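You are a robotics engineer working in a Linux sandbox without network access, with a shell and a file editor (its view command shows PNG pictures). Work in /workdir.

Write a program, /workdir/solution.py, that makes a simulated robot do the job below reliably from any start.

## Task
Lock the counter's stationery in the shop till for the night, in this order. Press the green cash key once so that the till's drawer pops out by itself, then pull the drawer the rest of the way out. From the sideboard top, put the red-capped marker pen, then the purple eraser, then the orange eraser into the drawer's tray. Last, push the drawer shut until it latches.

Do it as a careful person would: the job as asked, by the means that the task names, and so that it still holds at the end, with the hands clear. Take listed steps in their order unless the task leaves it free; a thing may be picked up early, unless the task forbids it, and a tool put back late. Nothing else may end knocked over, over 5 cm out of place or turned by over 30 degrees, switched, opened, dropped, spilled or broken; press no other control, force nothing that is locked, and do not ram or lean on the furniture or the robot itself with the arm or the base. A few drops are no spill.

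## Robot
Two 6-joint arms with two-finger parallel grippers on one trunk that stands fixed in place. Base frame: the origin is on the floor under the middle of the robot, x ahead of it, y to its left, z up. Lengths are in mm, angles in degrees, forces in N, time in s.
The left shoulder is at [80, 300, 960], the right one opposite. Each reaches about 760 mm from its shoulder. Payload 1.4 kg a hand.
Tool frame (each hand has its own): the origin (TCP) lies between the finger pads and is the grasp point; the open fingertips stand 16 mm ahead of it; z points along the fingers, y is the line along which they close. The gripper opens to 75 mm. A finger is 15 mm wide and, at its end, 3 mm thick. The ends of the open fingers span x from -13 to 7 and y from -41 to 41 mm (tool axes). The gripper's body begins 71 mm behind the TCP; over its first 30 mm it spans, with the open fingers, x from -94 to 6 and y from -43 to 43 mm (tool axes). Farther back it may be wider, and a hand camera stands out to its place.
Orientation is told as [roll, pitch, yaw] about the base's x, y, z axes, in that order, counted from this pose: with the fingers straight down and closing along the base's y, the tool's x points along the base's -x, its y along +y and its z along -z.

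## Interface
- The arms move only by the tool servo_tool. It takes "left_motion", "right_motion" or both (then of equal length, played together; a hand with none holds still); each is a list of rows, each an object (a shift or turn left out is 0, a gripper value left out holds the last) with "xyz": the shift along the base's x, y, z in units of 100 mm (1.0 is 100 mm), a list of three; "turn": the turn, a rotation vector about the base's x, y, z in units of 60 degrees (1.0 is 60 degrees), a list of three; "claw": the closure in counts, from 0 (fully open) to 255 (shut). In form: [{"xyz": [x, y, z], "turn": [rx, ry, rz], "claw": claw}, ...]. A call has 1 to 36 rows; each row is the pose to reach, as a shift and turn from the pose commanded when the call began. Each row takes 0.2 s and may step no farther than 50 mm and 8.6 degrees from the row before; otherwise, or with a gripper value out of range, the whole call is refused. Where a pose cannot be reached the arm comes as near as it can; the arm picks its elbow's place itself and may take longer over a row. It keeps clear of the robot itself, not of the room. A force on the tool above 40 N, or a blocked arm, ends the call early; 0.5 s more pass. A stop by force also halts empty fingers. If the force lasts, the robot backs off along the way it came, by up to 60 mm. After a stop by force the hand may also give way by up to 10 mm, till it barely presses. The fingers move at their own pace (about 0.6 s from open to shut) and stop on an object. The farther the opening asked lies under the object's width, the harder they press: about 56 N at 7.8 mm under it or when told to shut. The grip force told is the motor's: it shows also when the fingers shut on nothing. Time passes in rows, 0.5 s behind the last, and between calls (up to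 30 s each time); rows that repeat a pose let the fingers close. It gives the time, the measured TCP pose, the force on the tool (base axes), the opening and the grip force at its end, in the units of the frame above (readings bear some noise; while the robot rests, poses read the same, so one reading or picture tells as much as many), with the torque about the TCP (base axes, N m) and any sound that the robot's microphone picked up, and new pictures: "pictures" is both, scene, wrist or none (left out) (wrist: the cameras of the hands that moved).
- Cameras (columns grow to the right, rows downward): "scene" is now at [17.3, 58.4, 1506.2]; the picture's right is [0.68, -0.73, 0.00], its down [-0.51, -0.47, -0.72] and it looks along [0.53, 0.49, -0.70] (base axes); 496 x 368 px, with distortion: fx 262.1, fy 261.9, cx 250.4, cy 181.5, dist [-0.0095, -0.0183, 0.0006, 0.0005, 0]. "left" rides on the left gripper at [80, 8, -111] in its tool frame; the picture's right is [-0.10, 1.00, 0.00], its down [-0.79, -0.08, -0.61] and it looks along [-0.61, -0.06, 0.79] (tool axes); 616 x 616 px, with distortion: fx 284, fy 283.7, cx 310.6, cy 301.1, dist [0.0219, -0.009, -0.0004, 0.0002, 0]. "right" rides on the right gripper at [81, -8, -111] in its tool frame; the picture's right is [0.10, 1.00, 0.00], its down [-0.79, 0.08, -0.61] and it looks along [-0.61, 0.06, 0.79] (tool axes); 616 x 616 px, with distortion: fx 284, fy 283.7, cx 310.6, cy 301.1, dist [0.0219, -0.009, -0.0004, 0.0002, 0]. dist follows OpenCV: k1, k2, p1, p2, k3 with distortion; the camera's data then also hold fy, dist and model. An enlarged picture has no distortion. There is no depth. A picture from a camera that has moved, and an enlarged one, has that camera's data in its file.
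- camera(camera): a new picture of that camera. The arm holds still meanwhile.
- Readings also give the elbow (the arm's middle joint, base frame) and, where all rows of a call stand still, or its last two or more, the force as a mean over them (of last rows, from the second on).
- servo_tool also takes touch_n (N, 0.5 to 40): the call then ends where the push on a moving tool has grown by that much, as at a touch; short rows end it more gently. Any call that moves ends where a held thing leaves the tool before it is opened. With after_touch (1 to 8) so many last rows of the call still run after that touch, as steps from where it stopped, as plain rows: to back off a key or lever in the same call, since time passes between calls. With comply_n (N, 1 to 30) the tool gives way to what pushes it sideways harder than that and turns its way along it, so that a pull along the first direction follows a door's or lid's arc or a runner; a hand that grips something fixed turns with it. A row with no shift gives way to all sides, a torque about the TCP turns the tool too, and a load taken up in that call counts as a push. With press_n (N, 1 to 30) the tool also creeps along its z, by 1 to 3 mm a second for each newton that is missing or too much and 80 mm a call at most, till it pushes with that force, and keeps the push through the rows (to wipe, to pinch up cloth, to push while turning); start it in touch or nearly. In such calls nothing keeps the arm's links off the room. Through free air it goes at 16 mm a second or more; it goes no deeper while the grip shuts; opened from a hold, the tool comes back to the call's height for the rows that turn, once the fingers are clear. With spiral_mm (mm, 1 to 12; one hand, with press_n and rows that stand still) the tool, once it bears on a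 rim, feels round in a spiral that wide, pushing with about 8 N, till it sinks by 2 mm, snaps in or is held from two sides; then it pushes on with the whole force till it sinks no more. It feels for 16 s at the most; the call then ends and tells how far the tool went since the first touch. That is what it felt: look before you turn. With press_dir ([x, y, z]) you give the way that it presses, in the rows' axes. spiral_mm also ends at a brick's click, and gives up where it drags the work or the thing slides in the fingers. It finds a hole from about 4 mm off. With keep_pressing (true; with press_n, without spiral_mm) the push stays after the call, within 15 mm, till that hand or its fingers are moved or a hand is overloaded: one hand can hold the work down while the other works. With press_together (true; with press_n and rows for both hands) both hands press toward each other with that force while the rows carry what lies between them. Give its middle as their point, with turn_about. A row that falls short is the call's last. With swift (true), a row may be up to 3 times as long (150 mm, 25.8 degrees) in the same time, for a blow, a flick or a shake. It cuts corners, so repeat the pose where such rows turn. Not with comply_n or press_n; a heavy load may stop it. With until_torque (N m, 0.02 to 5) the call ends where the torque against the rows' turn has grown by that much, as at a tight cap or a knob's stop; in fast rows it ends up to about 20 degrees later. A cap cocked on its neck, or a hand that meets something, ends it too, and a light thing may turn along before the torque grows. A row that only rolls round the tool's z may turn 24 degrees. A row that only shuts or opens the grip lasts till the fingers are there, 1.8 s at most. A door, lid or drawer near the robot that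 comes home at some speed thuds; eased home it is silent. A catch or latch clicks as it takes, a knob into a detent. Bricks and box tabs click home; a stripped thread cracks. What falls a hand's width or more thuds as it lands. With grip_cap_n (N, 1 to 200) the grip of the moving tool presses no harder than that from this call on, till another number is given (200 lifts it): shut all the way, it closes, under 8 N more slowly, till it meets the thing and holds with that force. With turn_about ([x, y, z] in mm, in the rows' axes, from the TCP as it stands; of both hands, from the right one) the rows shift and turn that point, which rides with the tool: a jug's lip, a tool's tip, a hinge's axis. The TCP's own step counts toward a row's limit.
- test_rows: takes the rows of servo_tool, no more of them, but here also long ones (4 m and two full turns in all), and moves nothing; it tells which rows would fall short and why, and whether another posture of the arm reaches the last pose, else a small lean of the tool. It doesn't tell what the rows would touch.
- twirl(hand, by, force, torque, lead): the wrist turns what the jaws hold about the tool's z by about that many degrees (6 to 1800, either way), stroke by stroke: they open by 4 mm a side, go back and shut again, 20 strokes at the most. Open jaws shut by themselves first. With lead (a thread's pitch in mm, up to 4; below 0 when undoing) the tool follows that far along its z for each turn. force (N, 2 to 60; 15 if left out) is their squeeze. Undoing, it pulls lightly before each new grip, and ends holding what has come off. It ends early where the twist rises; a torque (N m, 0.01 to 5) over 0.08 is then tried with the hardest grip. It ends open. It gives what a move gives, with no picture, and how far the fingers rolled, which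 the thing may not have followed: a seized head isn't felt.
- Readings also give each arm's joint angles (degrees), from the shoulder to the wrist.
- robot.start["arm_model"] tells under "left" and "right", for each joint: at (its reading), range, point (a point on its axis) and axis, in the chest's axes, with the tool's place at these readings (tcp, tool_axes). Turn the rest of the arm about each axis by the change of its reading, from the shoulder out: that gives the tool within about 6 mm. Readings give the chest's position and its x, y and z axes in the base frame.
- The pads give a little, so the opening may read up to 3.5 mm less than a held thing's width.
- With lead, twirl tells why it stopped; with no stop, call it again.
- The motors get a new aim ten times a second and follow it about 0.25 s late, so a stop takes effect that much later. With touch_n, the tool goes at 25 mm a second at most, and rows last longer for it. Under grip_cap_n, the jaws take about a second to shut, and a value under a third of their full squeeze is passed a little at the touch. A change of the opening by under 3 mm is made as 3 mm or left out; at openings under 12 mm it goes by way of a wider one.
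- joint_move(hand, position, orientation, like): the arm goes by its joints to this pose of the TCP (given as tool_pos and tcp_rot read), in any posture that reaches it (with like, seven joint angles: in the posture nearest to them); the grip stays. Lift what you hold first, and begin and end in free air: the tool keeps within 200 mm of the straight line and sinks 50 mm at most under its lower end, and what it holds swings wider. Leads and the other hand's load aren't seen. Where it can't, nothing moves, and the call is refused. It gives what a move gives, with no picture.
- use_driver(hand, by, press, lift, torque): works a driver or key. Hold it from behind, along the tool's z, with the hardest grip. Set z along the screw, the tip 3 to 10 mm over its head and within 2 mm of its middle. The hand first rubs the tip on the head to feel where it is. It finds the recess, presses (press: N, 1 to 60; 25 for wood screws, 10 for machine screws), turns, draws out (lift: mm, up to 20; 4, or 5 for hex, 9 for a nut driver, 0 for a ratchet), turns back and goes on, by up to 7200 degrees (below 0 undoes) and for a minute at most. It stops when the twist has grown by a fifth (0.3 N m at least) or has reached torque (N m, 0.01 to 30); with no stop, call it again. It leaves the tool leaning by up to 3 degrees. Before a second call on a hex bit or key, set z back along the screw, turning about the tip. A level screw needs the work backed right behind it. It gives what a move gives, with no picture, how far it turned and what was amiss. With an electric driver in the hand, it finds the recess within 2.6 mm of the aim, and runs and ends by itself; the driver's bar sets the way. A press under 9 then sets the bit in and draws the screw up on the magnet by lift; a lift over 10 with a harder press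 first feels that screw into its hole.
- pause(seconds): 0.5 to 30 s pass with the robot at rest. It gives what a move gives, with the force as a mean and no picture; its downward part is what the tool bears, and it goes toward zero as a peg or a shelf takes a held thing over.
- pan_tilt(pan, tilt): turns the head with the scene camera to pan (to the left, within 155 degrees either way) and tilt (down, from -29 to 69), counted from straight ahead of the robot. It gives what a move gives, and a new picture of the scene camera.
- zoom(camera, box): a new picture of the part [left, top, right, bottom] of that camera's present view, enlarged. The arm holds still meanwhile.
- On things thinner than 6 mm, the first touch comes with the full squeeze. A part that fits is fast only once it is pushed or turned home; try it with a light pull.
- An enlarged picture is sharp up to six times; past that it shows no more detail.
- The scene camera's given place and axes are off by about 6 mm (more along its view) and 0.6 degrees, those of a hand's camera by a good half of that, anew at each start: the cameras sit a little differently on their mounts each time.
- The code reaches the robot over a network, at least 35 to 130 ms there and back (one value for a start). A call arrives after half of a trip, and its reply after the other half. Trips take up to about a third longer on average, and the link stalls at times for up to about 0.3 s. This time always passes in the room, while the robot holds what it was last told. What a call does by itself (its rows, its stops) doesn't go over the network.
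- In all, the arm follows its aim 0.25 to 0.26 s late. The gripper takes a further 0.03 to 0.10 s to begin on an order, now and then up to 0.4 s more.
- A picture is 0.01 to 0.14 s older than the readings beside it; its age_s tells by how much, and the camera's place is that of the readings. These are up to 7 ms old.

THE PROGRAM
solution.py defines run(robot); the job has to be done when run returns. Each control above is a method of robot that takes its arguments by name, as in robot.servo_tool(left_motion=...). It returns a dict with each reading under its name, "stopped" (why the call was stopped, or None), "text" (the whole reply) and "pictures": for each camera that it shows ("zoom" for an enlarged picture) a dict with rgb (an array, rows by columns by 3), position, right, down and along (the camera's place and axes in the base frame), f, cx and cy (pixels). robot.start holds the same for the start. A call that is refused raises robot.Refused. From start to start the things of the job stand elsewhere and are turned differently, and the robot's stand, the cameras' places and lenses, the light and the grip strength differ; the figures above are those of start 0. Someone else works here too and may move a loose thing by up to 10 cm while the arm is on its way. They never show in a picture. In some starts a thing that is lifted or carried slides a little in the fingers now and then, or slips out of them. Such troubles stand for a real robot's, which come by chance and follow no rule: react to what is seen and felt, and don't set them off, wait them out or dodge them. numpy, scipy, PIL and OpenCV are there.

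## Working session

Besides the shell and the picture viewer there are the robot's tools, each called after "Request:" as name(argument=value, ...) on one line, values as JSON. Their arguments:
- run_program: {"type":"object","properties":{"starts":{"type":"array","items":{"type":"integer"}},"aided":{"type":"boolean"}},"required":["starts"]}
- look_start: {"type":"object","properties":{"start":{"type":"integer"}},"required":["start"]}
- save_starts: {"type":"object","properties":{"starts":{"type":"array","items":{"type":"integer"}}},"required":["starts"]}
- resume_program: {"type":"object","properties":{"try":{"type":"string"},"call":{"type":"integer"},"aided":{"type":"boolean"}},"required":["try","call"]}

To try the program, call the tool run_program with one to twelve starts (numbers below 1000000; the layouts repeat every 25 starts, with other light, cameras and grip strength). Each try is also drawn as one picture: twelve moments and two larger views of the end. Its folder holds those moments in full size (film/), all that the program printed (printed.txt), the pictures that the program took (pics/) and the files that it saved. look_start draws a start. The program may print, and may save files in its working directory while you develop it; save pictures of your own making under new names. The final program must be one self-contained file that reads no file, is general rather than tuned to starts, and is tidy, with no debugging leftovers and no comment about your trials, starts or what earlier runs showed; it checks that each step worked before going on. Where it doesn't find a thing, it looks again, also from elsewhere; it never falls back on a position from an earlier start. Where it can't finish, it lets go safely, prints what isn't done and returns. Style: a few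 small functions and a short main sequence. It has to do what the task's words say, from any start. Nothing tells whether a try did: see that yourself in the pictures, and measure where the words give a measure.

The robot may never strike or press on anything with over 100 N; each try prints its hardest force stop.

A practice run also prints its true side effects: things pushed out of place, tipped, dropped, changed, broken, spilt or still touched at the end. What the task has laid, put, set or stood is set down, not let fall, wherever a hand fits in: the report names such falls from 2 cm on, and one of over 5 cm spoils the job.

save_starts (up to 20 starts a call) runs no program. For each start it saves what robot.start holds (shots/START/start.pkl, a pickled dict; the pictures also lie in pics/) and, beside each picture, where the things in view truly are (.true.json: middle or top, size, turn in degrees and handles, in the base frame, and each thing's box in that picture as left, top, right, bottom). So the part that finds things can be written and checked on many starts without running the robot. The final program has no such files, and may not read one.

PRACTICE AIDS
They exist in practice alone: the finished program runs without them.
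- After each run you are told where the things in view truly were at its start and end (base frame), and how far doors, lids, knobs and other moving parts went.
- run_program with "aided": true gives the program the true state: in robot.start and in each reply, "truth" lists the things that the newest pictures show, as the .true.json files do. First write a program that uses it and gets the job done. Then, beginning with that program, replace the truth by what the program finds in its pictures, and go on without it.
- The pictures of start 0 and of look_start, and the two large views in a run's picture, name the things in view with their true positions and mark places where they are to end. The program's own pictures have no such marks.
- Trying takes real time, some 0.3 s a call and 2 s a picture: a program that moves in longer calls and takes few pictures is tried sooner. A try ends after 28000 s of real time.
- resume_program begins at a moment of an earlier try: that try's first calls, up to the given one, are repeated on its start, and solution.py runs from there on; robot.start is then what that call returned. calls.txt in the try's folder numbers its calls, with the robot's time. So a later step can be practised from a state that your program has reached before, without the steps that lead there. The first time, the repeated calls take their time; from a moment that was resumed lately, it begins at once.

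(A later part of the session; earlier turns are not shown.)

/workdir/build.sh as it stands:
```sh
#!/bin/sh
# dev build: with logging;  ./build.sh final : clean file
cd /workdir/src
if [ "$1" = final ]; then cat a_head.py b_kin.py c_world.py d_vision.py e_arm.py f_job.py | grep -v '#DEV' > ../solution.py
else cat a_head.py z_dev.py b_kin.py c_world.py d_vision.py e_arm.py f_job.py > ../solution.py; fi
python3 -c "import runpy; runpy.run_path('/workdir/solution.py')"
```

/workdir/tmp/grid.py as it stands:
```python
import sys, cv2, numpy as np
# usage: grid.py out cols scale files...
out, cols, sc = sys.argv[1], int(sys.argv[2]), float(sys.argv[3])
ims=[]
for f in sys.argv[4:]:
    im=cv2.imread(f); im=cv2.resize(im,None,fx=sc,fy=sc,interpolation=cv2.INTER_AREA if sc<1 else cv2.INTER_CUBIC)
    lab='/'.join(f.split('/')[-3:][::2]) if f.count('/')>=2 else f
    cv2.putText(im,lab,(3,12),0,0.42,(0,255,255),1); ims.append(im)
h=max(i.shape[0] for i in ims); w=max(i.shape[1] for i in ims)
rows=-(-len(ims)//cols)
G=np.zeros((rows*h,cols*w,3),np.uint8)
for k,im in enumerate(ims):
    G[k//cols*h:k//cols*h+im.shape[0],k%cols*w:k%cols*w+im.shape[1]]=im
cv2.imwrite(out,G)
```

```bash
cd /workdir; cat src/f_job.py
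```

```text
# ---------------------------------------------------------------- the job

class Job:
    """The robot's arms and head, and what they have found out about the counter."""

    def __init__(self, robot):
        self.robot, self.head, self.counter = robot, Head(robot), None
        self.arms = {hand: Arm(robot, hand) for hand in SIDE}

    def park(self, but=None):
        for hand, arm in self.arms.items():
            if hand != but:
                arm.park(self.counter.everything() if self.counter else [])

    def bring(self, hand, pose, opening):
        """That arm at the pose, with the other one out of its way."""
        self.park(but=hand)
        self.arms[hand].travel(pose, self.counter.everything(), opening)
        return self.arms[hand]

    def spot(self, name, view, in_drawer, rise=0.1):
        """Note where the thing lies if the view shows it, in the drawer or else on the sideboard."""
        def allowed(point):
            x, y, _ = self.counter.local(point)
            if in_drawer:
                return FRONT_X - 15 < x + self.counter.drawer < FRONT_X + self.counter.drawer + 15 and abs(y) < TRAY_Y + 30
            return x > SPACE_X[0] - 15 and y > SPACE_Y[0]

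        size, model = THINGS[name]
        seen = find(view, model, TOP_Z + TRAY_FLOOR * in_drawer + size[2] / 2, allowed, 0.45, rise)
        if seen:
            self.counter.note(name, Box(seen.place, np.array(size) / 2, seen.yaw, 10))
            print('   seen', name, self.counter.local(seen.place), round(seen.yaw), round(seen.share, 2), 'base', seen.place)  #DEV
        return seen is not None

    def survey(self):
        """With both arms out of the way, see how far the drawer is out and where the things lie."""
        counter = self.counter
        self.park()
        for radius in (180, 260):
            drawer = self.head.zoom(counter.at(-240, 0, 50), radius)
            if (out := drawer_opening(drawer, counter)) is not None:
                break
        else:
            raise Failed('the drawer cannot be made out')
        counter.slide_drawer(float(np.clip(out, 0, TRAVEL)))
        print('SURVEY drawer', out)  #DEV
        drawer.hide(counter.drawer_front(counter.drawer))
        top = self.head.zoom(counter.at(-50, 340, 0), 200)
        counter.things = {name: counter.things[name] for name in counter.stowed}
        for name in THINGS:
            if not self.spot(name, top, False) and counter.drawer > TRAVEL / 2:
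                self.spot(name, drawer, True)
        counter.clutter = clutter(top, counter, list(counter.things.values()))

    def locate(self, name):
        """Where the head camera has missed the thing, look for it from above with a hand's camera."""
        counter = self.counter
        tray_x = np.mean(TRAY_X) - counter.drawer
        for x, y in ((tray_x, 60), (tray_x, -60), (40, 220), (-110, 270), (-110, 420), (-110, 570)):
            if name not in counter.things:
                plan, pose = plan_look(counter, counter.at(x, y, 0))
                print('LOOK', name, plan)  #DEV
                self.spot(name, self.bring(plan.hand, pose, FULL_OPENING).view(), x == tray_x, 8)
        if name not in counter.things:
            raise Failed(f'the {name} is nowhere to be seen')


def close_in(arm, pose, model, place, yaw, doubt):
    """Near the pose in two looks of the hand's camera, which tell the arm's error there. False if one misses the model."""
    for distance in (HOVER, 40):
        arm.line(backed_off((pose[0] + arm.error, pose[1]), distance))
        seen = find_near(arm.view(), model, place + arm.error, yaw, doubt)
        print('   close_in', distance, seen and (seen.place - place, round(wrap(seen.yaw - yaw), 1), round(seen.share, 2)))  #DEV
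        if seen is None:
            return False
        arm.error, doubt = seen.place - place, 6
    return True


def find_till(job):
    """Find the till by its row of keys."""
    head = job.head
    for arm in job.arms.values():
        arm.shift(60 * UP)
    job.park()
    for pan, tilt in (job.robot.start['head pan, tilt'], (0, 40), (45, 40), (-45, 40), (90, 40), (-90, 40)):
        key = find(head.turn(pan, tilt), KEY_ROW, TOP_Z + KEY_TOP, lambda spot: np.hypot(*spot[:2]) < 1100, 0.25)
        if key:
            rough = Counter(key.place - turn('Z', key.yaw) @ CASH_KEY, key.yaw)
            head.face(rough.at(-130, 130, 0))
            view = head.zoom(rough.at(-90, 0, 125), 145)
            key = find(view, KEYS, TOP_Z + KEY_TOP, lambda spot: True, 0.6)
            if key and (till := till_at(view, key)):
                job.counter, head.shift = till[0], head.shift + till[1] * UP
                print('TILL', job.counter.origin, job.counter.yaw, till[1])  #DEV
                return job.survey()
    raise Failed('no till in sight')


def press_key(job):
    """Press the cash key until it clicks. The hand's view of the key also tells how far off the head camera is."""
    counter = job.counter
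    for _ in range(5):
        plan, pose = plan_press(counter)
        print('PRESS', plan)  #DEV
        arm = job.bring(plan.hand, backed_off(pose, HOVER), 0)
        if not close_in(arm, pose, KEYS, counter.at(*CASH_KEY), counter.yaw, 15):
            find_till(job)
            counter = job.counter
            continue
        error, arm.error = arm.error, arm.error * UP
        counter.origin[:2] += error[:2]
        job.head.shift[:2] += error[:2]
        if np.hypot(*error[:2]) > 10:
            continue
        short = arm.lower((pose[0] + error, pose[1]), 28, 30)
        print('   pressed', short, arm.clicked)  #DEV
        clicked, counter.drawer = arm.clicked, TRAVEL
        arm.shift(-5 * UP)
        arm.line(backed_off(pose, 30))
        job.survey()
        if counter.drawer > 25:
            return
        if clicked:
            break
    raise Failed('the drawer did not pop out')


def pull_drawer(job):
    """Take the drawer by the top edge of its front and pull it to its stop."""
    counter = job.counter
    for _ in range(4):
        plan, pose = plan_pull(counter, 60)
        print('PULL', plan)  #DEV
        arm, way = job.bring(plan.hand, backed_off(pose, HOVER), 60), -counter.axes[:, 0]
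        if arm.lower(pose, 2, 0) < 10:
            arm.grip(0)
        print('   gripped', arm.opening, arm.pose[0] - pose[0])  #DEV
        if arm.holding:
            end = arm.pose[0] + (TRAVEL - counter.drawer) * way
            arm.shift(max(TRAVEL - counter.drawer - 10, 0) * way, 12)
            short = arm.feel(end, way, 14, 30)
            print('   pulled', short)  #DEV
            counter.slide_drawer(TRAVEL)
            arm.line(arm.pose)
        arm.grip(40)
        arm.shift(30 * UP)
        job.survey()
        if counter.drawer > TRAVEL - 10:
            return
    raise Failed('the drawer does not come fully out')


def set_down(job, arm, name, grasp, pose, highest):
    """Carry the thing to the pose and let go once it rests there, unless it is held up higher than that."""
    above = (pose[0] + 100 * UP, pose[1])
    arm.travel(above, job.counter.everything(but=name), load=grasp.load)
    if arm.holding:
        short = arm.lower((pose[0] + 8 * UP, pose[1]), 0, 30) + 8
        print('   laid', short, arm.pose[0] - pose[0])  #DEV
        if short < highest:
            arm.grip(arm.opening + 14)
        arm.line(above, 20)


def carry(job, name, plan, site, unseen_too):
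    """Pick the thing up and lay it at the site; whatever cannot be laid there goes back where it was."""
    lying = job.counter.things[name]
    grasp = grasp_on(lying, *plan.values[:5])
    arm = job.bring(plan.hand, backed_off(grasp.pose, HOVER), grasp.opening)
    if not close_in(arm, grasp.pose, THINGS[name].model, lying.centre, lying.yaw, 9) and not unseen_too:
        return
    taken = (grasp.pose[0] + arm.error, grasp.pose[1])
    short = arm.lower(taken, 3, 20)
    arm.grip(0)
    print('   touched', short, arm.pose[0] - taken[0], 'width', arm.opening)  #DEV
    if not grasp.width - 12 < arm.opening < grasp.width + 4:
        arm.grip(grasp.opening)
    arm.line(backed_off(taken), 15)
    try:
        if arm.holding:
            place, axes = laid_at(job.counter, grasp, site[0], *plan.values[5:])
            set_down(job, arm, name, grasp, (place + arm.error / 2, axes), 30)
    finally:
        if arm.holding:
            set_down(job, arm, name, grasp, taken, np.inf)


def fill_tray(job):
    """Put the things in the tray in their order; one that lies awkwardly is first moved to a handier place."""
    counter, tried, moved = job.counter, [], set()
    for _ in range(24):
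        name = next((name for name in THINGS if name not in counter.stowed), None)
        if name is None:
            return
        if name not in counter.things:
            job.locate(name)
            continue
        if counter.drawer < TRAVEL - 20:
            pull_drawer(job)
            continue
        site = tray_site(counter)
        plan = plan_carry(counter, name, site)
        print('CARRY', name, plan)  #DEV
        if plan.cost > 4 and name not in moved:
            detour = plan_carry(counter, name, handy_site(counter))
            print('  detour', detour)  #DEV
            if detour.cost + 2 < plan.cost:
                plan, site = detour, handy_site(counter)
                moved.add(name)
        if plan.cost > 40:
            raise Failed(f'the {name} cannot be reached safely')
        centre = counter.things[name].centre
        carry(job, name, plan, site, any(np.linalg.norm(centre - earlier) < 5 for earlier in tried))
        tried.append(centre)
        job.survey()
    raise Failed(f'the {name} does not end up in the tray')


def shut_drawer(job):
    """Push the drawer's front with shut fingers until the latch clicks and the drawer stays in."""
    counter = job.counter
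    for _ in range(3):
        plan, (place, axes) = plan_push(counter)
        print('PUSH', plan)  #DEV
        way = counter.axes[:, 0]
        arm = job.bring(plan.hand, (place - 35 * way + 70 * UP, axes), 0)
        arm.lower((place - 35 * way, axes), 2, 0)
        arm.shift((35 + counter.drawer - 20) * way, 15)
        short = arm.feel(place + counter.drawer * way, way, 45, 30)
        print('   pushed', short, arm.clicked)  #DEV
        arm.shift(-60 * way)
        job.survey()
        if counter.drawer < 8:
            return
    raise Failed('the drawer does not latch')


def run(robot):
    job = Job(robot)
    steps = [find_till, press_key, pull_drawer, fill_tray, shut_drawer]
    try:
        while steps:
            steps[0](job)
            steps.pop(0)
    except (Failed, robot.Refused) as trouble:
        print(f"Stopped: {trouble}. Not done: {', '.join(step.__name__.replace('_', ' ') for step in steps)}.")
        job.park()
```

```bash
cd /workdir; ./build.sh; cat tmp/summ.py; ls runs
```

```text
import sys,re,glob
def nums(s): return [float(x) for x in re.findall(r'-?\d+\.?\d*(?:e-?\d+)?',s.replace('float64',''))]
for d in sys.argv[1:]:
    L=open(d+'/log.txt').read().split('\n'); out=[d.split('/')[-1]]; cur=None; pend=None; t=0
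    for l in L:
        s=l.strip()
        if l.startswith('      .'):
            t=s.split('s')[0][1:]
            s=re.sub(r"(left|right) joints allow.*","",s)
            m=re.search(r' w [\d.]+ (.*)',s); x=m.group(1).strip() if m else ''
            if x and x!='click': out[-1]+=f' <<{t}s {x[:60]}>>'
        elif s.startswith('PRESS'): v=nums(s); out.append(f' key c{v[0]:.1f}') if not out[-1].startswith(' key') else out.__setitem__(-1,out[-1]+f' | c{v[0]:.1f}')
        elif s.startswith(('PULL','PUSH')): out[-1]+=f' {s[:4]}' if s.startswith('PULL') else '\n PUSH'
        elif s.startswith('pressed'): out[-1]+=f' pr{nums(s)[0]:.0f}{s[-5:].strip()[0]}'
        elif s.startswith('pushed'): out[-1]+=f' {nums(s)[0]:.0f}{s[-5:].strip()[0]}'
        elif s.startswith('gripped'): out[-1]+=f' w{nums(s)[0]:.0f}'
        elif s.startswith('SURVEY'): out[-1]+=f' D{nums(s)[0]:.0f}'
        elif s.startswith('CARRY'):
            v=nums(s); name=' '.join(s.split()[1:3]); pend=(name,v[6],v[7]); h=re.search("hand='(.)",s).group(1)
            out.append(f' {name.split()[0][:3]} {h} c{v[0]:.1f} h{v[1]:.0f}>{v[8]:.0f} t{v[2]:.0f}>{v[9]:.0f}')
        elif s.startswith('detour'): out[-1]+=f' det{nums(s)[0]:.1f}'
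        elif s.startswith('LOOK'): out[-1]+=' LOOK'
        elif s.startswith('close_in'):
            v=nums(s)
            if 'None' in s: out[-1]+=f' NONE{v[0]:.0f}'
            elif v[0]==40: out[-1]+=f' e({v[1]:.0f},{v[2]:.0f},{v[3]:.0f})s{v[5]:.1f}'
        elif s.startswith('touched'): v=nums(s); out[-1]+=f' t{v[0]:.0f} w{v[4]:.0f}'
        elif s.startswith('laid'): out[-1]+=f' L{nums(s)[0]:.0f}'
        elif s.startswith('travel'):
            v=nums(s)
            if v[-1]>0.1: out[-1]+=f' tr!{v[-1]}'
        elif s.startswith('seen') and pend and pend[0] in s:
            v=nums(s); out[-1]+=f' d({v[0]-pend[1]:.0f},{v[1]-pend[2]:.0f})z{v[2]:.0f} s{v[4]:.1f}'; pend=None
        elif s.startswith('Stopped'): out.append(s)
    print(out[0]+f' {t}s'+'\n'.join(out[1:]))
003_start16
004_start16
005_start5
006_start4
007_start11
007_start12
007_start14
007_start22
007_start8
007_start9
008_start11
008_start22
009_start108
009_start112
009_start122
010_start200
010_start201
010_start202
010_start203
010_start204
010_start205
010_start206
010_start207
010_start209
010_start210
010_start211
010_start213
```

Request:
run_program(starts=[300,303,320,324,304,305])

```text
start 300: the program ran to its end; ended at 245 s after 188 calls; force stops 0; side effects: cash box key was changed; picture: runs/011_start300/film.png
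truly, at the start (base frame, mm): cash till key middle [666.0, 267.0, 934.0], slid to -0.0 (shut 0.0, open 4.0); till drawer middle [598.0, 357.0, 832.0], slid to 0.0 (shut 0.0, open 150.0); marker pen middle [272.0, 577.0, 809.0], turned -80.0 degrees; eraser middle [476.0, 540.0, 806.0], turned -100.0 degrees; twenty pence till key middle [508.0, 426.0, 934.0], slid to -0.0 (shut 0.0, open 4.0); fifty pence till key middle [547.0, 386.0, 934.0], slid to -0.0 (shut 0.0, open 4.0); one pound fifty till key middle [587.0, 346.0, 934.0], slid to -0.0 (shut 0.0, open 4.0); clear till key middle [626.0, 307.0, 934.0], slid to -0.0 (shut 0.0, open 4.0); shop till middle [636.0, 396.0, 902.0], turned -45.0 degrees
truly, at the end (base frame, mm): cash till key middle [666.0, 267.0, 934.0], slid to -0.0 (shut 0.0, open 4.0); till drawer middle [598.0, 358.0, 832.0], slid to 0.0 (shut 0.0, open 150.0); till coin tray top [557.0, 316.0, 816.0], turned -45.0 degrees; eraser middle [519.0, 379.0, 822.0], turned -49.0 degrees
truly, parts that move: cash till key slides from 0 (shut) to 4 (open) mm: -0 at the start, -0 to 2.8 on the way, -0 at the end; till drawer slides from 0 (shut) to 150 (open) mm: 0 at the start, 0 to 150 on the way, 0 at the end; twenty pence till key slides from 0 (shut) to 4 (open) mm: -0 at the start, -0 to -0 on the way, -0 at the end; fifty pence till key slides from 0 (shut) to 4 (open) mm: -0 at the start, -0 to -0 on the way, -0 at the end; one pound fifty till key slides from 0 (shut) to 4 (open) mm: -0 at the start, -0 to -0 on the way, -0 at the end; clear till key slides from 0 (shut) to 4 (open) mm: -0 at the start, -0 to -0 on the way, -0 at the end; cash box lid turns from 0 (shut) to 105 (open) degrees: -0 at the start, -0 to -0 on the way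, -0 at the end; cash box key turns from 0 (shut) to 90 (open) degrees: 0 at the start, 0 to 90 on the way, 90 at the end

start 303: the program ran to its end; ended at 331 s after 227 calls; force stops 0; side effects: none; picture: runs/011_start303/film.png
truly, at the start (base frame, mm): cash till key middle [737.0, 197.0, 934.0], slid to -0.0 (shut 0.0, open 4.0); till drawer middle [669.0, 287.0, 832.0], slid to 0.0 (shut 0.0, open 150.0); marker pen middle [456.0, 401.0, 809.0], turned 27.0 degrees; till coin tray top [627.0, 245.0, 816.0], turned -45.0 degrees; eraser middle [355.0, 423.0, 806.0], turned -48.0 degrees; eraser middle [576.0, 501.0, 806.0], turned 158.0 degrees; twenty pence till key middle [578.0, 355.0, 934.0], slid to -0.0 (shut 0.0, open 4.0); coin middle [368.0, 495.0, 801.0], turned -45.0 degrees; fifty pence till key middle [618.0, 315.0, 934.0], slid to -0.0 (shut 0.0, open 4.0); one pound fifty till key middle [658.0, 276.0, 934.0], slid to -0.0 (shut 0.0, open 4.0); clear till key middle [697.0, 236.0, 934.0], slid to -0.0 (shut 0.0, open 4.0); shop till middle [707.0, 325.0, 902.0], turned -45.0 degrees; cash box lid middle [500.0, 670.0, 876.0], turned to -0.0 degrees (shut 0.0, open 105.0); cash box middle [502.0, 672.0, 826.0], turned -45.0 degrees; top sideboard drawer middle [334.0, 631.0, 630.0], slid to 0.0 (shut 0.0, open 308.0)
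truly, at the end (base frame, mm): cash till key middle [737.0, 197.0, 934.0], slid to -0.0 (shut 0.0, open 4.0); till drawer middle [669.0, 287.0, 832.0], slid to -0.0 (shut 0.0, open 150.0); till coin tray top [627.0, 245.0, 816.0], turned -45.0 degrees; eraser middle [572.0, 310.0, 822.0], turned -137.0 degrees
truly, parts that move: cash till key slides from 0 (shut) to 4 (open) mm: -0 at the start, -0 to 4 on the way, -0 at the end; till drawer slides from 0 (shut) to 150 (open) mm: 0 at the start, 0 to 150 on the way, -0 at the end; twenty pence till key slides from 0 (shut) to 4 (open) mm: -0 at the start, -0 to -0 on the way, -0 at the end; fifty pence till key slides from 0 (shut) to 4 (open) mm: -0 at the start, -0 to -0 on the way, -0 at the end; one pound fifty till key slides from 0 (shut) to 4 (open) mm: -0 at the start, -0 to -0 on the way, -0 at the end; clear till key slides from 0 (shut) to 4 (open) mm: -0 at the start, -0 to -0 on the way, -0 at the end; cash box lid turns from 0 (shut) to 105 (open) degrees: -0 at the start, -0 to -0 on the way, -0 at the end; top sideboard drawer slides from 0 (shut) to 308 (open) mm: 0 at the start, 0 to 0 on the way, 0 at the end

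start 320: the program ran to its end; ended at 218 s after 178 calls; force stops 0; side effects: none; picture: runs/011_start320/film.png
truly, at the start (base frame, mm): cash till key middle [666.0, 267.0, 934.0], slid to -0.0 (shut 0.0, open 4.0); till drawer middle [598.0, 357.0, 832.0], slid to 0.0 (shut 0.0, open 150.0); till coin tray top [556.0, 316.0, 816.0], turned -45.0 degrees; eraser middle [380.0, 525.0, 806.0], turned -160.0 degrees; eraser middle [527.0, 595.0, 806.0], turned 21.0 degrees; twenty pence till key middle [508.0, 426.0, 934.0], slid to -0.0 (shut 0.0, open 4.0); fifty pence till key middle [547.0, 386.0, 934.0], slid to -0.0 (shut 0.0, open 4.0); one pound fifty till key middle [587.0, 346.0, 934.0], slid to -0.0 (shut 0.0, open 4.0); clear till key middle [626.0, 307.0, 934.0], slid to -0.0 (shut 0.0, open 4.0); shop till middle [636.0, 396.0, 902.0], turned -45.0 degrees
truly, at the end (base frame, mm): cash till key middle [666.0, 267.0, 934.0], slid to -0.0 (shut 0.0, open 4.0); till drawer middle [598.0, 358.0, 832.0], slid to 0.0 (shut 0.0, open 150.0); till coin tray top [557.0, 316.0, 816.0], turned -45.0 degrees; eraser middle [500.0, 396.0, 822.0], turned -33.0 degrees
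truly, parts that move: cash till key slides from 0 (shut) to 4 (open) mm: -0 at the start, -0 to 4 on the way, -0 at the end; till drawer slides from 0 (shut) to 150 (open) mm: 0 at the start, 0 to 150 on the way, 0 at the end; twenty pence till key slides from 0 (shut) to 4 (open) mm: -0 at the start, -0 to -0 on the way, -0 at the end; fifty pence till key slides from 0 (shut) to 4 (open) mm: -0 at the start, -0 to -0 on the way, -0 at the end; one pound fifty till key slides from 0 (shut) to 4 (open) mm: -0 at the start, -0 to -0 on the way, -0 at the end; clear till key slides from 0 (shut) to 4 (open) mm: -0 at the start, -0 to -0 on the way, -0 at the end; cash box lid turns from 0 (shut) to 105 (open) degrees: -0 at the start, -0 to -0 on the way, -0 at the end; cash box key turns from 0 (shut) to 90 (open) degrees: 0 at the start, 0 to 0 on the way, 0 at the end

start 324: the program ran to its end; ended at 266 s after 209 calls; force stops 0; side effects: none; picture: runs/011_start324/film.png
truly, at the start (base frame, mm): cash till key middle [666.0, 267.0, 934.0], slid to -0.0 (shut 0.0, open 4.0); till drawer middle [598.0, 357.0, 832.0], slid to 0.0 (shut 0.0, open 150.0); till coin tray top [556.0, 316.0, 816.0], turned -45.0 degrees; eraser middle [379.0, 564.0, 806.0], turned -148.0 degrees; eraser middle [532.0, 610.0, 806.0], turned -164.0 degrees; twenty pence till key middle [508.0, 426.0, 934.0], slid to -0.0 (shut 0.0, open 4.0); fifty pence till key middle [547.0, 386.0, 934.0], slid to -0.0 (shut 0.0, open 4.0); one pound fifty till key middle [587.0, 346.0, 934.0], slid to -0.0 (shut 0.0, open 4.0); clear till key middle [626.0, 307.0, 934.0], slid to -0.0 (shut 0.0, open 4.0); shop till middle [636.0, 396.0, 902.0], turned -45.0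 degrees
truly, at the end (base frame, mm): cash till key middle [666.0, 267.0, 934.0], slid to -0.0 (shut 0.0, open 4.0); till drawer middle [598.0, 358.0, 832.0], slid to -0.0 (shut 0.0, open 150.0); till coin tray top [557.0, 316.0, 816.0], turned -45.0 degrees; eraser middle [479.0, 390.0, 822.0], turned -130.0 degrees
truly, parts that move: cash till key slides from 0 (shut) to 4 (open) mm: -0 at the start, -0 to 4 on the way, -0 at the end; till drawer slides from 0 (shut) to 150 (open) mm: 0 at the start, 0 to 150 on the way, -0 at the end; twenty pence till key slides from 0 (shut) to 4 (open) mm: -0 at the start, -0 to -0 on the way, -0 at the end; fifty pence till key slides from 0 (shut) to 4 (open) mm: -0 at the start, -0 to -0 on the way, -0 at the end; one pound fifty till key slides from 0 (shut) to 4 (open) mm: -0 at the start, -0 to -0 on the way, -0 at the end; clear till key slides from 0 (shut) to 4 (open) mm: -0 at the start, -0 to -0 on the way, -0 at the end; cash box lid turns from 0 (shut) to 105 (open) degrees: -0 at the start, -0 to -0 on the way, -0 at the end; cash box key turns from 0 (shut) to 90 (open) degrees: 0 at the start, 0 to 0 on the way, 0 at the end

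start 304: the program ran to its end; ended at 259 s after 186 calls; force stops 0; side effects: none; picture: runs/011_start304/film.png
truly, at the start (base frame, mm): cash till key middle [660.0, -182.0, 934.0], slid to -0.0 (shut 0.0, open 4.0); till drawer middle [676.0, -70.0, 832.0], slid to 0.0 (shut 0.0, open 150.0); marker pen middle [563.0, 326.0, 809.0], turned -86.0 degrees; till coin tray top [617.0, -70.0, 816.0], turned -90.0 degrees; eraser middle [675.0, 212.0, 806.0], turned -41.0 degrees; eraser middle [696.0, 283.0, 806.0], turned 48.0 degrees; coin middle [610.0, 290.0, 801.0], turned -90.0 degrees; clear till key middle [660.0, -126.0, 934.0], slid to -0.0 (shut 0.0, open 4.0); bag of carded red buttons middle [570.0, -575.0, 765.0], turned -86.0 degrees; one pound fifty till key middle [660.0, -70.0, 934.0], slid to -0.0 (shut 0.0, open 4.0); twenty pence till key middle [660.0, 42.0, 934.0], slid to -0.0 (shut 0.0, open 4.0); fifty pence till key middle [660.0, -14.0, 934.0], slid to -0.0 (shut 0.0, open 4.0); top sideboard drawer middle [682.0, 410.0, 630.0], slid to 0.0 (shut 0.0, open 308.0); cash box lid middle [828.0, 320.0, 876.0], turned to -0.0 degrees (shut 0.0, open 105.0); cash box middle [830.0, 320.0, 826.0], turned -90.0 degrees; shop till middle [730.0, -70.0, 902.0], turned -90.0 degrees
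truly, at the end (base frame, mm): cash till key middle [660.0, -182.0, 934.0], slid to -0.0 (shut 0.0, open 4.0); till drawer middle [676.0, -70.0, 832.0], slid to -0.0 (shut 0.0, open 150.0); marker pen middle [597.0, -21.0, 825.0], turned -99.0 degrees; till coin tray top [617.0, -70.0, 816.0], turned -90.0 degrees; eraser middle [610.0, -169.0, 822.0], turned -22.0 degrees
truly, parts that move: cash till key slides from 0 (shut) to 4 (open) mm: -0 at the start, -0 to 4 on the way, -0 at the end; till drawer slides from 0 (shut) to 150 (open) mm: 0 at the start, 0 to 150 on the way, -0 at the end; clear till key slides from 0 (shut) to 4 (open) mm: -0 at the start, -0 to -0 on the way, -0 at the end; one pound fifty till key slides from 0 (shut) to 4 (open) mm: -0 at the start, -0 to -0 on the way, -0 at the end; twenty pence till key slides from 0 (shut) to 4 (open) mm: -0 at the start, -0 to -0 on the way, -0 at the end; fifty pence till key slides from 0 (shut) to 4 (open) mm: -0 at the start, -0 to -0 on the way, -0 at the end; top sideboard drawer slides from 0 (shut) to 308 (open) mm: 0 at the start, 0 to 0 on the way, 0 at the end; cash box lid turns from 0 (shut) to 105 (open) degrees: -0 at the start, -0 to -0 on the way, -0 at the end

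start 305: the program ran to its end; ended at 283 s after 186 calls; force stops 0; side effects: none; picture: runs/011_start305/film.png
truly, at the start (base frame, mm): cash till key middle [710.0, -232.0, 934.0], slid to -0.0 (shut 0.0, open 4.0); till drawer middle [726.0, -120.0, 832.0], slid to 0.0 (shut 0.0, open 150.0); marker pen middle [687.0, 274.0, 810.0], turned 37.0 degrees; eraser middle [629.0, 85.0, 806.0], turned 164.0 degrees; eraser middle [734.0, 160.0, 806.0], turned 3.0 degrees; clear till key middle [710.0, -176.0, 934.0], slid to -0.0 (shut 0.0, open 4.0); one pound fifty till key middle [710.0, -120.0, 934.0], slid to -0.0 (shut 0.0, open 4.0); fifty pence till key middle [710.0, -64.0, 934.0], slid to -0.0 (shut 0.0, open 4.0); bag of carded red buttons middle [620.0, -625.0, 765.0], turned -86.0 degrees; top sideboard drawer middle [732.0, 360.0, 630.0], slid to 0.0 (shut 0.0, open 308.0); twenty pence till key middle [710.0, -8.0, 934.0], slid to -0.0 (shut 0.0, open 4.0)
truly, at the end (base frame, mm): cash till key middle [710.0, -232.0, 934.0], slid to -0.0 (shut 0.0, open 4.0); till drawer middle [726.0, -120.0, 832.0], slid to -0.0 (shut 0.0, open 150.0); eraser middle [697.0, -76.0, 822.0], turned -91.0 degrees
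truly, parts that move: cash till key slides from 0 (shut) to 4 (open) mm: -0 at the start, -0 to 4 on the way, -0 at the end; till drawer slides from 0 (shut) to 150 (open) mm: 0 at the start, 0 to 150 on the way, -0 at the end; clear till key slides from 0 (shut) to 4 (open) mm: -0 at the start, -0 to -0 on the way, -0 at the end; one pound fifty till key slides from 0 (shut) to 4 (open) mm: -0 at the start, -0 to -0 on the way, -0 at the end; fifty pence till key slides from 0 (shut) to 4 (open) mm: -0 at the start, -0 to -0 on the way, -0 at the end; top sideboard drawer slides from 0 (shut) to 308 (open) mm: 0 at the start, 0 to 0 on the way, 0 at the end; twenty pence till key slides from 0 (shut) to 4 (open) mm: -0 at the start, -0 to -0 on the way, -0 at the end; cash box key turns from 0 (shut) to 90 (open) degrees: 0 at the start, 0 to 0 on the way, 0 at the end
```

```bash
cd /workdir; python3 tmp/summ.py runs/011_*; ls runs/011_start300 runs/011_start300/pics
```

```text
011_start300 D0 245s key c0.7 e(6,8,-9)s0.8 | c0.7 e(1,1,-10)s0.8 pr7T D102 PULL w16 D148
 mar l c1.0 h100>-46 t9>8 e(-6,-9,-6)s0.9 t8 w16 L1 D142 d(4,-5)z25 s0.5
 pur l c3.4 h79>-45 t12>12 e(-6,-5,-8)s0.9 t11 w21 tr!0.11 L0 D143 d(3,-1)z22 s0.9
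 ora l c3.7 h-12>-36 t39>36 e(4,-6,-3)s0.8 t44 w0 D143 d(190,273)z6 s0.9
 ora l c1.9 h161>-44 t-8>4 e(-0,-11,-3)s0.9 t6 w21 L-1 D142 d(4,-11)z22 s0.9
 PUSH 8T D0
011_start303 D0 331s key c1.1 e(8,-1,13)s1.0 pr3T D102 PULL w16 D150
 mar l c1.2 h28>-53 t35>35 e(-3,9,12)s0.9 t-3 w16 L-2 D144 LOOK LOOK d(10,1)z26 s0.7
 pur l c2.1 h-49>-45 t30>32 e(1,12,1)s0.6 t-1 w21 L9 D138 d(17,10)z22 s0.9
 ora l c5.0 h-34>46 t31>30 det4.7 NONE85 D138 d(285,141)z6 s0.9
 ora l c5.0 h-34>46 t31>29 det4.7 NONE85 t23 w0 <<202s left hand out of reach, approached as far as the arm can: ro>> D137 d(281,136)z6 s0.9
 ora l c4.7 h-35>46 t30>28 det4.4 NONE40 t7 w21 <<232s stopped in row 5 (left hand): the held thing left the tool; >> D137 d(284,146)z6 s0.8
 ora l c6.8 h-45>45 t21>21 det6.6 NONE85 D137 d(286,147)z6 s0.8
 ora l c6.8 h-45>45 t21>21 det6.6 NONE85 t1 w21 L3 D131 d(15,8)z22 s0.7
 PUSH 14T D0
011_start304 D0 259s key c0.6 e(8,9,4)s0.9 | c0.7 e(1,0,5)s0.9 pr2T D102 PULL w16 D150
 mar l c1.5 h-83>-97 t33>33 e(-4,-2,0)s0.8 t0 w16 L0 D148 LOOK d(0,6)z31 s0.9
 pur l c1.3 h-41>-74 t44>42 e(1,-6,-0)s0.8 t2 w21 L6 D148 d(5,6)z22 s1.0
 ora l c3.8 h40>-15 t47>40 e(-2,-1,3)s0.9 t2 w21 tr!0.13 L6 D150 d(-2,7)z22 s0.6
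 PUSH 5T D0
011_start305 D0 283s key c0.9 e(-1,16,12)s0.9 | c0.9 e(-2,-1,13)s0.9 pr-0T D102 PULL w16 D149
 mar l c2.2 h36>-91 t46>48 e(-1,-16,7)s0.9 t2 w16 L5 D149 LOOK d(-5,-7)z30 s0.8
 pur l c5.5 h-15>-89 t48>54 det8.4 e(-2,-18,6)s0.7 t8 w21 tr!0.61 L9 D147 d(12,3)z22 s0.9
 ora l c5.1 h-0>-94 t51>40 det8.3 e(-2,-11,9)s0.9 t3 w21 L6 D146 d(12,1)z22 s0.9
 PUSH 4T D0
011_start320 D-1 218s key c0.7 e(-0,3,8)s0.9 pr-4T D101 PULL w16 D149
 mar l c1.0 h46>-50 t13>13 e(-6,5,11)s0.9 t-8 w16 L-6 D144 d(3,10)z25 s0.6
 pur l c1.0 h22>-45 t13>12 e(-3,1,10)s0.9 t-8 w21 L-3 D148 d(0,6)z22 s0.9
 ora l c7.2 h42>-34 t28>28 det6.0 e(-3,4,7)s0.9 t-2 w21 L-2 D146 d(6,9)z22 s0.9
 PUSH 7T D-1
011_start324 D0 266s key c0.7 e(7,0,3)s0.8 pr4T D101 PULL w16 D149
 mar l c1.0 h130>-51 t13>14 e(-10,12,4)s0.9 t-2 w16 L-1 D146 LOOK d(-2,12)z25 s0.8
 pur l c0.8 h33>-43 t21>20 e(-5,9,1)s0.9 t2 w21 L2 D148 d(7,5)z22 s0.9
 ora l c10.6 h42>-47 t29>20 det8.3 e(-2,12,1)s0.9 t4 w21 L2 D148 d(127,255)z6 s0.9
 ora l c0.9 h26>45 t19>19 NONE40 D148 d(126,120)z6 s0.9
 ora l c1.9 h26>48 t35>32 e(-4,7,2)s0.9 t3 w21 L1 D143 d(25,2)z22 s0.6
 PUSH 8T D-1
runs/011_start300:
calls.txt
film
film.png
log.txt
pics
printed.txt
solution.py

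runs/011_start300/pics:
000_left.json
000_left.png
000_right.json
000_right.png
000_scene.json
000_scene.png
009_scene.json
009_scene.png
010_scene.json
010_scene.png
011_zoom.json
011_zoom.png
012_zoom.json
012_zoom.png
013_zoom.json
013_zoom.png
018_left.json
018_left.png
020_left.json
020_left.png
024_left.json
024_left.png
026_left.json
026_left.png
040_zoom.json
040_zoom.png
041_zoom.json
041_zoom.png
071_zoom.json
071_zoom.png
072_zoom.json
072_zoom.png
076_left.json
076_left.png
078_left.json
078_left.png
107_zoom.json
107_zoom.png
108_zoom.json
108_zoom.png
112_left.json
112_left.png
114_left.json
114_left.png
144_zoom.json
144_zoom.png
145_zoom.json
145_zoom.png
149_left.json
149_left.png
151_left.json
151_left.png
159_zoom.json
159_zoom.png
160_zoom.json
160_zoom.png
163_left.json
163_left.png
165_left.json
165_left.png
194_zoom.json
194_zoom.png
195_zoom.json
195_zoom.png
217_zoom.json
217_zoom.png
218_zoom.json
218_zoom.png
```

View /workdir/runs/011_start300/film.png

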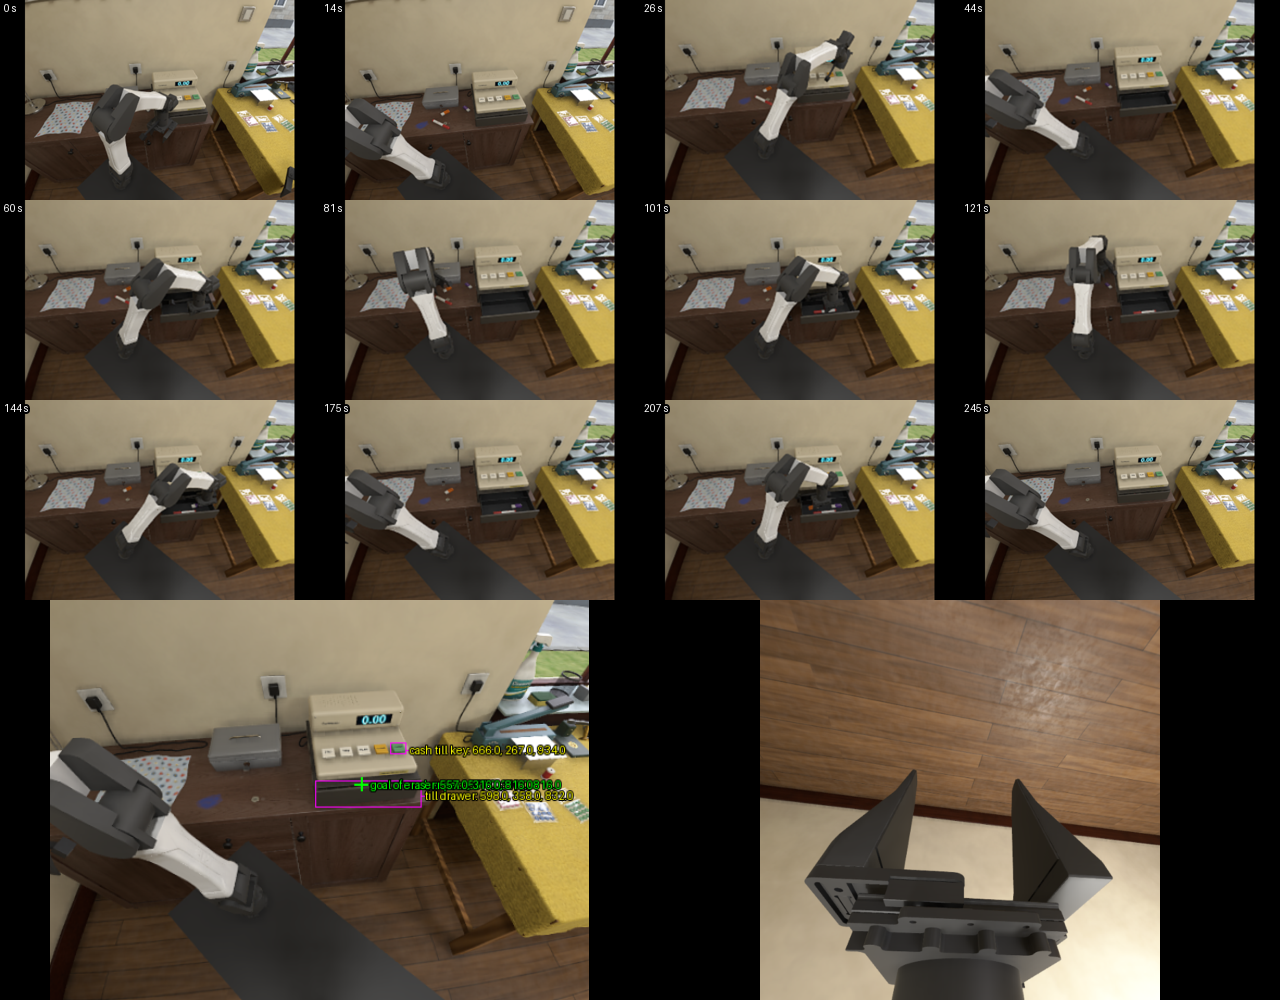

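```bash
cd /workdir; grep -n "CARRY orange" -B8 -A28 runs/011_start300/log.txt | cut -c1-230 | head -70; python3 tmp/grid.py tmp/g.png 2 1 runs/011_start300/pics/145_zoom.png runs/011_start300/pics/149_left.png runs/011_start300/pics/151_left.png runs/011_start300/pics/160_zoom.png
```

```text
148-      .149s l at [518.7 177.5 976.5] err [-0.3  1.4  3.4] 0.8 F [-9.8, 2.9, -4.0] w 34.8   left joints allow a turn about the tool's z of: [90.0, -150.0]
149-   travel (0, 0) 0.0
150-      .154s l at [  53.5  675.7 1025.5] err [ 1.1  3.6 -5.9] 0.5 F [-0.3, -1.9, -2.5] w 34.8   left joints allow a turn about the tool's z of: [110.0, -130.0]
151-      .156s l at [-145.3  563.7 1040.2] err [-0.5  1.6 -3.3] 0.4 F [-3.6, 4.3, 3.5] w 34.8   left joints allow a turn about the tool's z of: [120.0, -120.0]
152-SURVEY drawer 143.0
153-   seen marker pen [-275.6   13.7   25. ] -45 0.51 base [439.9 215.3 825. ]
154-   seen purple eraser [-237.   -70.3   22. ] 137 0.93 base [526.6 183.4 822. ]
155-   seen orange eraser [-32.2 366.5   6. ] 166 0.91 base [361.6 636.7 806. ]
156:CARRY orange eraser Plan(cost=np.float64(3.6892006192604456), hand='left', values=array([ -11.9,   39. ,    4.5,   -0.3,   19.6, -240.3,   80. ,  -36.1,   35.8,    5. ]))
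157-   travel (0, 0) 0.0
158-      .163s l at [330.4 645.  906.9] err [-2.4  4.2  6.2] 0.8 F [0.6, 2.4, 1.8] w 41.9   left joints allow a turn about the tool's z of: [50.0, -190.0]
159-      .163s l at [325.7 637.4 890.9] err [-1.   1.2 -1.6] 0.7 F [2.2, 2.7, 0.3] w 41.9   left joints allow a turn about the tool's z of: [50.0, -190.0]
160-   close_in 85 (array([ 1.4, -4.7, -1.3]), np.float64(-0.1), np.float64(0.81))
161-      .165s l at [342.9 636.2 861.3] err [0.2 1.1 6.1] 0.8 F [-0.6, 0.7, 2.9] w 41.9   left joints allow a turn about the tool's z of: [50.0, -190.0]
162-   close_in 40 (array([ 4.1, -5.8, -3.3]), np.float64(-0.8), np.float64(0.77))
163-      .166s l at [345.1 637.3 857.7] err [-7.8  4.1 31.7] 2.0 F [-8.7, -2.0, 16.5] w 41.3   left joints allow a turn about the tool's z of: [50.0, -190.0]
164-      .167s l at [353.7 634.6 832.8] err [0.8 1.4 6.8] 1.1 F [-0.6, -0.5, 1.8] w 0.0   left joints allow a turn about the tool's z of: [50.0, -190.0]
165-   touched 43.747575510512775 [ 0.8  1.4 18.8] width 0.0
166-      .168s l at [351.9 626.9 831.1] err [-1.  -6.3  5.1] 2.0 F [-1.0, 0.3, 4.3] w 42.1   left joints allow a turn about the tool's z of: [50.0, -190.0]
167-      .169s l at [344.4 630.3 856.6] err [ 0.9 -4.  -6.4] 1.2 F [-0.7, -2.9, -3.2] w 42.4   left joints allow a turn about the tool's z of: [50.0, -190.0]
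168-      .170s l at [336.4 632.3 894.9] err [ 0.4 -2.8 -7.4] 1.1 F [0.6, -0.9, -3.6] w 42.4   left joints allow a turn about the tool's z of: [50.0, -190.0]
169-   travel (0, 0) 0.0
170-      .175s l at [-144.8  561.3 1037.5] err [ 0.  -0.8 -6. ] 1.0 F [-2.2, 3.8, 0.1] w 42.4   left joints allow a turn about the tool's z of: [120.0, -120.0]
171-SURVEY drawer 143.0
172-   seen marker pen [-275.7   13.6   25. ] -45 0.51 base [439.9 215.2 825. ]
173-   seen purple eraser [-237.1  -70.6   22. ] 138 0.93 base [526.9 183.2 822. ]
174-   seen orange eraser [-50.8 352.6   6. ] 167 0.92 base [358.3 613.8 806. ]
175:CARRY orange eraser Plan(cost=np.float64(1.9481907809629724), hand='left', values=array([ 160.6,   -8.5,   -1.8,    0.1,   33.3, -239.3,   81.8,  -43.7,    3.9,    2.4]))
176-   travel (0, 0) 0.0
177-      .180s l at [348.6 618.7 905.3] err [-2.4  3.7  3.5] 0.8 F [-0.2, -1.1, 1.2] w 56.4   left joints allow a turn about the tool's z of: [230.0, -10.0]
178-      .181s l at [352.7 612.4 900.1] err [-2.4  3.3  1.6] 0.3 F [1.2, 2.0, 1.3] w 56.4   left joints allow a turn about the tool's z of: [230.0, -10.0]
179-   close_in 85 (array([  0.2, -11.5,  -2.5]), np.float64(-1.0), np.float64(0.93))
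180-      .182s l at [351.2 606.4 859.9] err [-1.9  3.2  5.6] 0.9 F [0.9, 3.1, 1.7] w 56.4   left joints allow a turn about the tool's z of: [230.0, -10.0]
181-   close_in 40 (array([ -0.5, -10.7,  -2.6]), np.float64(-0.4), np.float64(0.93))
182-      .184s l at [352.4 605.9 830.9] err [-1.7  2.1  4.7] 0.8 F [0.1, 1.4, 1.5] w 56.4   left joints allow a turn about the tool's z of: [230.0, -10.0]
183-      .184s l at [353.9 604.9 826.4] err [-1.3  2.4  4.2] 0.8 F [-0.6, 0.5, 1.5] w 56.4   left joints allow a turn about the tool's z of: [230.0, -10.0]
184-      .185s l at [353.6 604.1 822.4] err [-1.7  2.3  4.2] 0.6 F [-1.9, -2.4, 1.9] w 56.4   left joints allow a turn about the tool's z of: [230.0, -10.0]
185-      .186s l at [354.5 604.5 820.9] err [-1.1  2.9  6.7] 0.8 F [-0.5, 0.3, 3.9] w 56.4   left joints allow a turn about the tool's z of: [230.0, -10.0]
186-      .187s l at [354.6 604.5 820.7] err [-0.8  3.4 10.5] 0.8 F [-0.3, 1.5, 4.5] w 56.4   left joints allow a turn about the tool's z of: [230.0, -10.0]
187-      .188s l at [354.4 604.6 820.5] err [-0.7  3.9 14.3] 0.8 F [-0.1, 1.5, 7.4] w 56.4   left joints allow a turn about the tool's z of: [230.0, -10.0]
188-      .188s l at [354.6 604.6 820.1] err [-0.3  4.4 17.9] 0.8 F [-0.6, 2.5, 9.5] w 56.4   left joints allow a turn about the tool's z of: [230.0, -10.0]
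189-      .190s l at [350.1 592.3 818.4] err [-4.8 -7.9 16.2] 1.9 F [-2.3, 0.8, 10.8] w 21.1   left joints allow a turn about the tool's z of: [230.0, -10.0]
190-   touched 5.859624156863674 [ -4.  -11.5   4.2] width 21.1
191-      .191s l at [351.  599.7 857.8] err [-1.  -4.3 -6.4] 1.3 F [-2.4, -5.3, -2.1] w 21.1   left joints allow a turn about the tool's z of: [230.0, -10.0]
192-   travel (22, 4) 0.0
193-      .196s l at [411.6 383.6 972.1] err [-1.4  0.2  0.1] 0.7 F [1.3, 0.4, -0.4] w 21.1   left joints allow a turn about the tool's z of: [140.0, -100.0]
194-      .199s l at [416.4 281.8 939.4] err [-1.2 -0.7  0. ] 0.6 F [-6.7, 0.3, -1.7] w 21.1   left joints allow a turn about the tool's z of: [80.0, -160.0]
195-      .201s l at [417.8 281.8 863.5] err [ 0.2 -0.7  4.1] 0.6 F [0.2, -0.4, 2.1] w 21.1   left joints allow a turn about the tool's z of: [80.0, -160.0]
196-      .201s l at [417.9 281.2 859.9] err [ 0.5 -1.7  4.5] 0.6 F [-3.4, 0.7, 1.5] w 21.1   left joints allow a turn about the tool's z of: [80.0, -160.0]
197-      .202s l at [417.7 282.4 856. ] err [ 0.5 -1.3  4.6] 0.6 F [3.5, -0.8, 1.3] w 21.1   left joints allow a turn about the tool's z of: [80.0, -160.0]
198-      .203s l at [417.2 282.9 852.3] err [ 0.  -0.9  4.9] 0.6 F [0.4, 0.0, 2.5] w 21.1   left joints allow a turn about the tool's z of: [80.0, -160.0]
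199-      .204s l at [417.1 282.3 848. ] err [-0.3 -1.2  4.6] 0.6 F [0.8, -0.3, 0.9] w 21.1   left joints allow a turn about the tool's z of: [80.0, -160.0]
200-      .205s l at [417.9 282.5 843.5] err [ 0.2 -1.1  4.1] 0.6 F [-0.2, -0.6, 1.7] w 21.1   left joints allow a turn about the tool's z of: [80.0, -160.0]
201-      .205s l at [417.9 282.5 839.5] err [ 0.4 -1.1  4.1] 0.7 F [-1.6, 0.7, 2.0] w 21.1   left joints allow a turn about the tool's z of: [80.0, -160.0]
202-      .206s l at [418.  282.9 839.1] err [ 0.7 -0.7  7.7] 0.7 F [-0.3, -1.0, 5.0] w 21.1   left joints allow a turn about the tool's z of: [80.0, -160.0]
203-      .207s l at [418.4 283.1 838.7] err [ 1.4 -0.3 11.3] 0.8 F [1.3, -0.3, 6.9] w 21.1   left joints allow a turn about the tool's z of: [80.0, -160.0]
```

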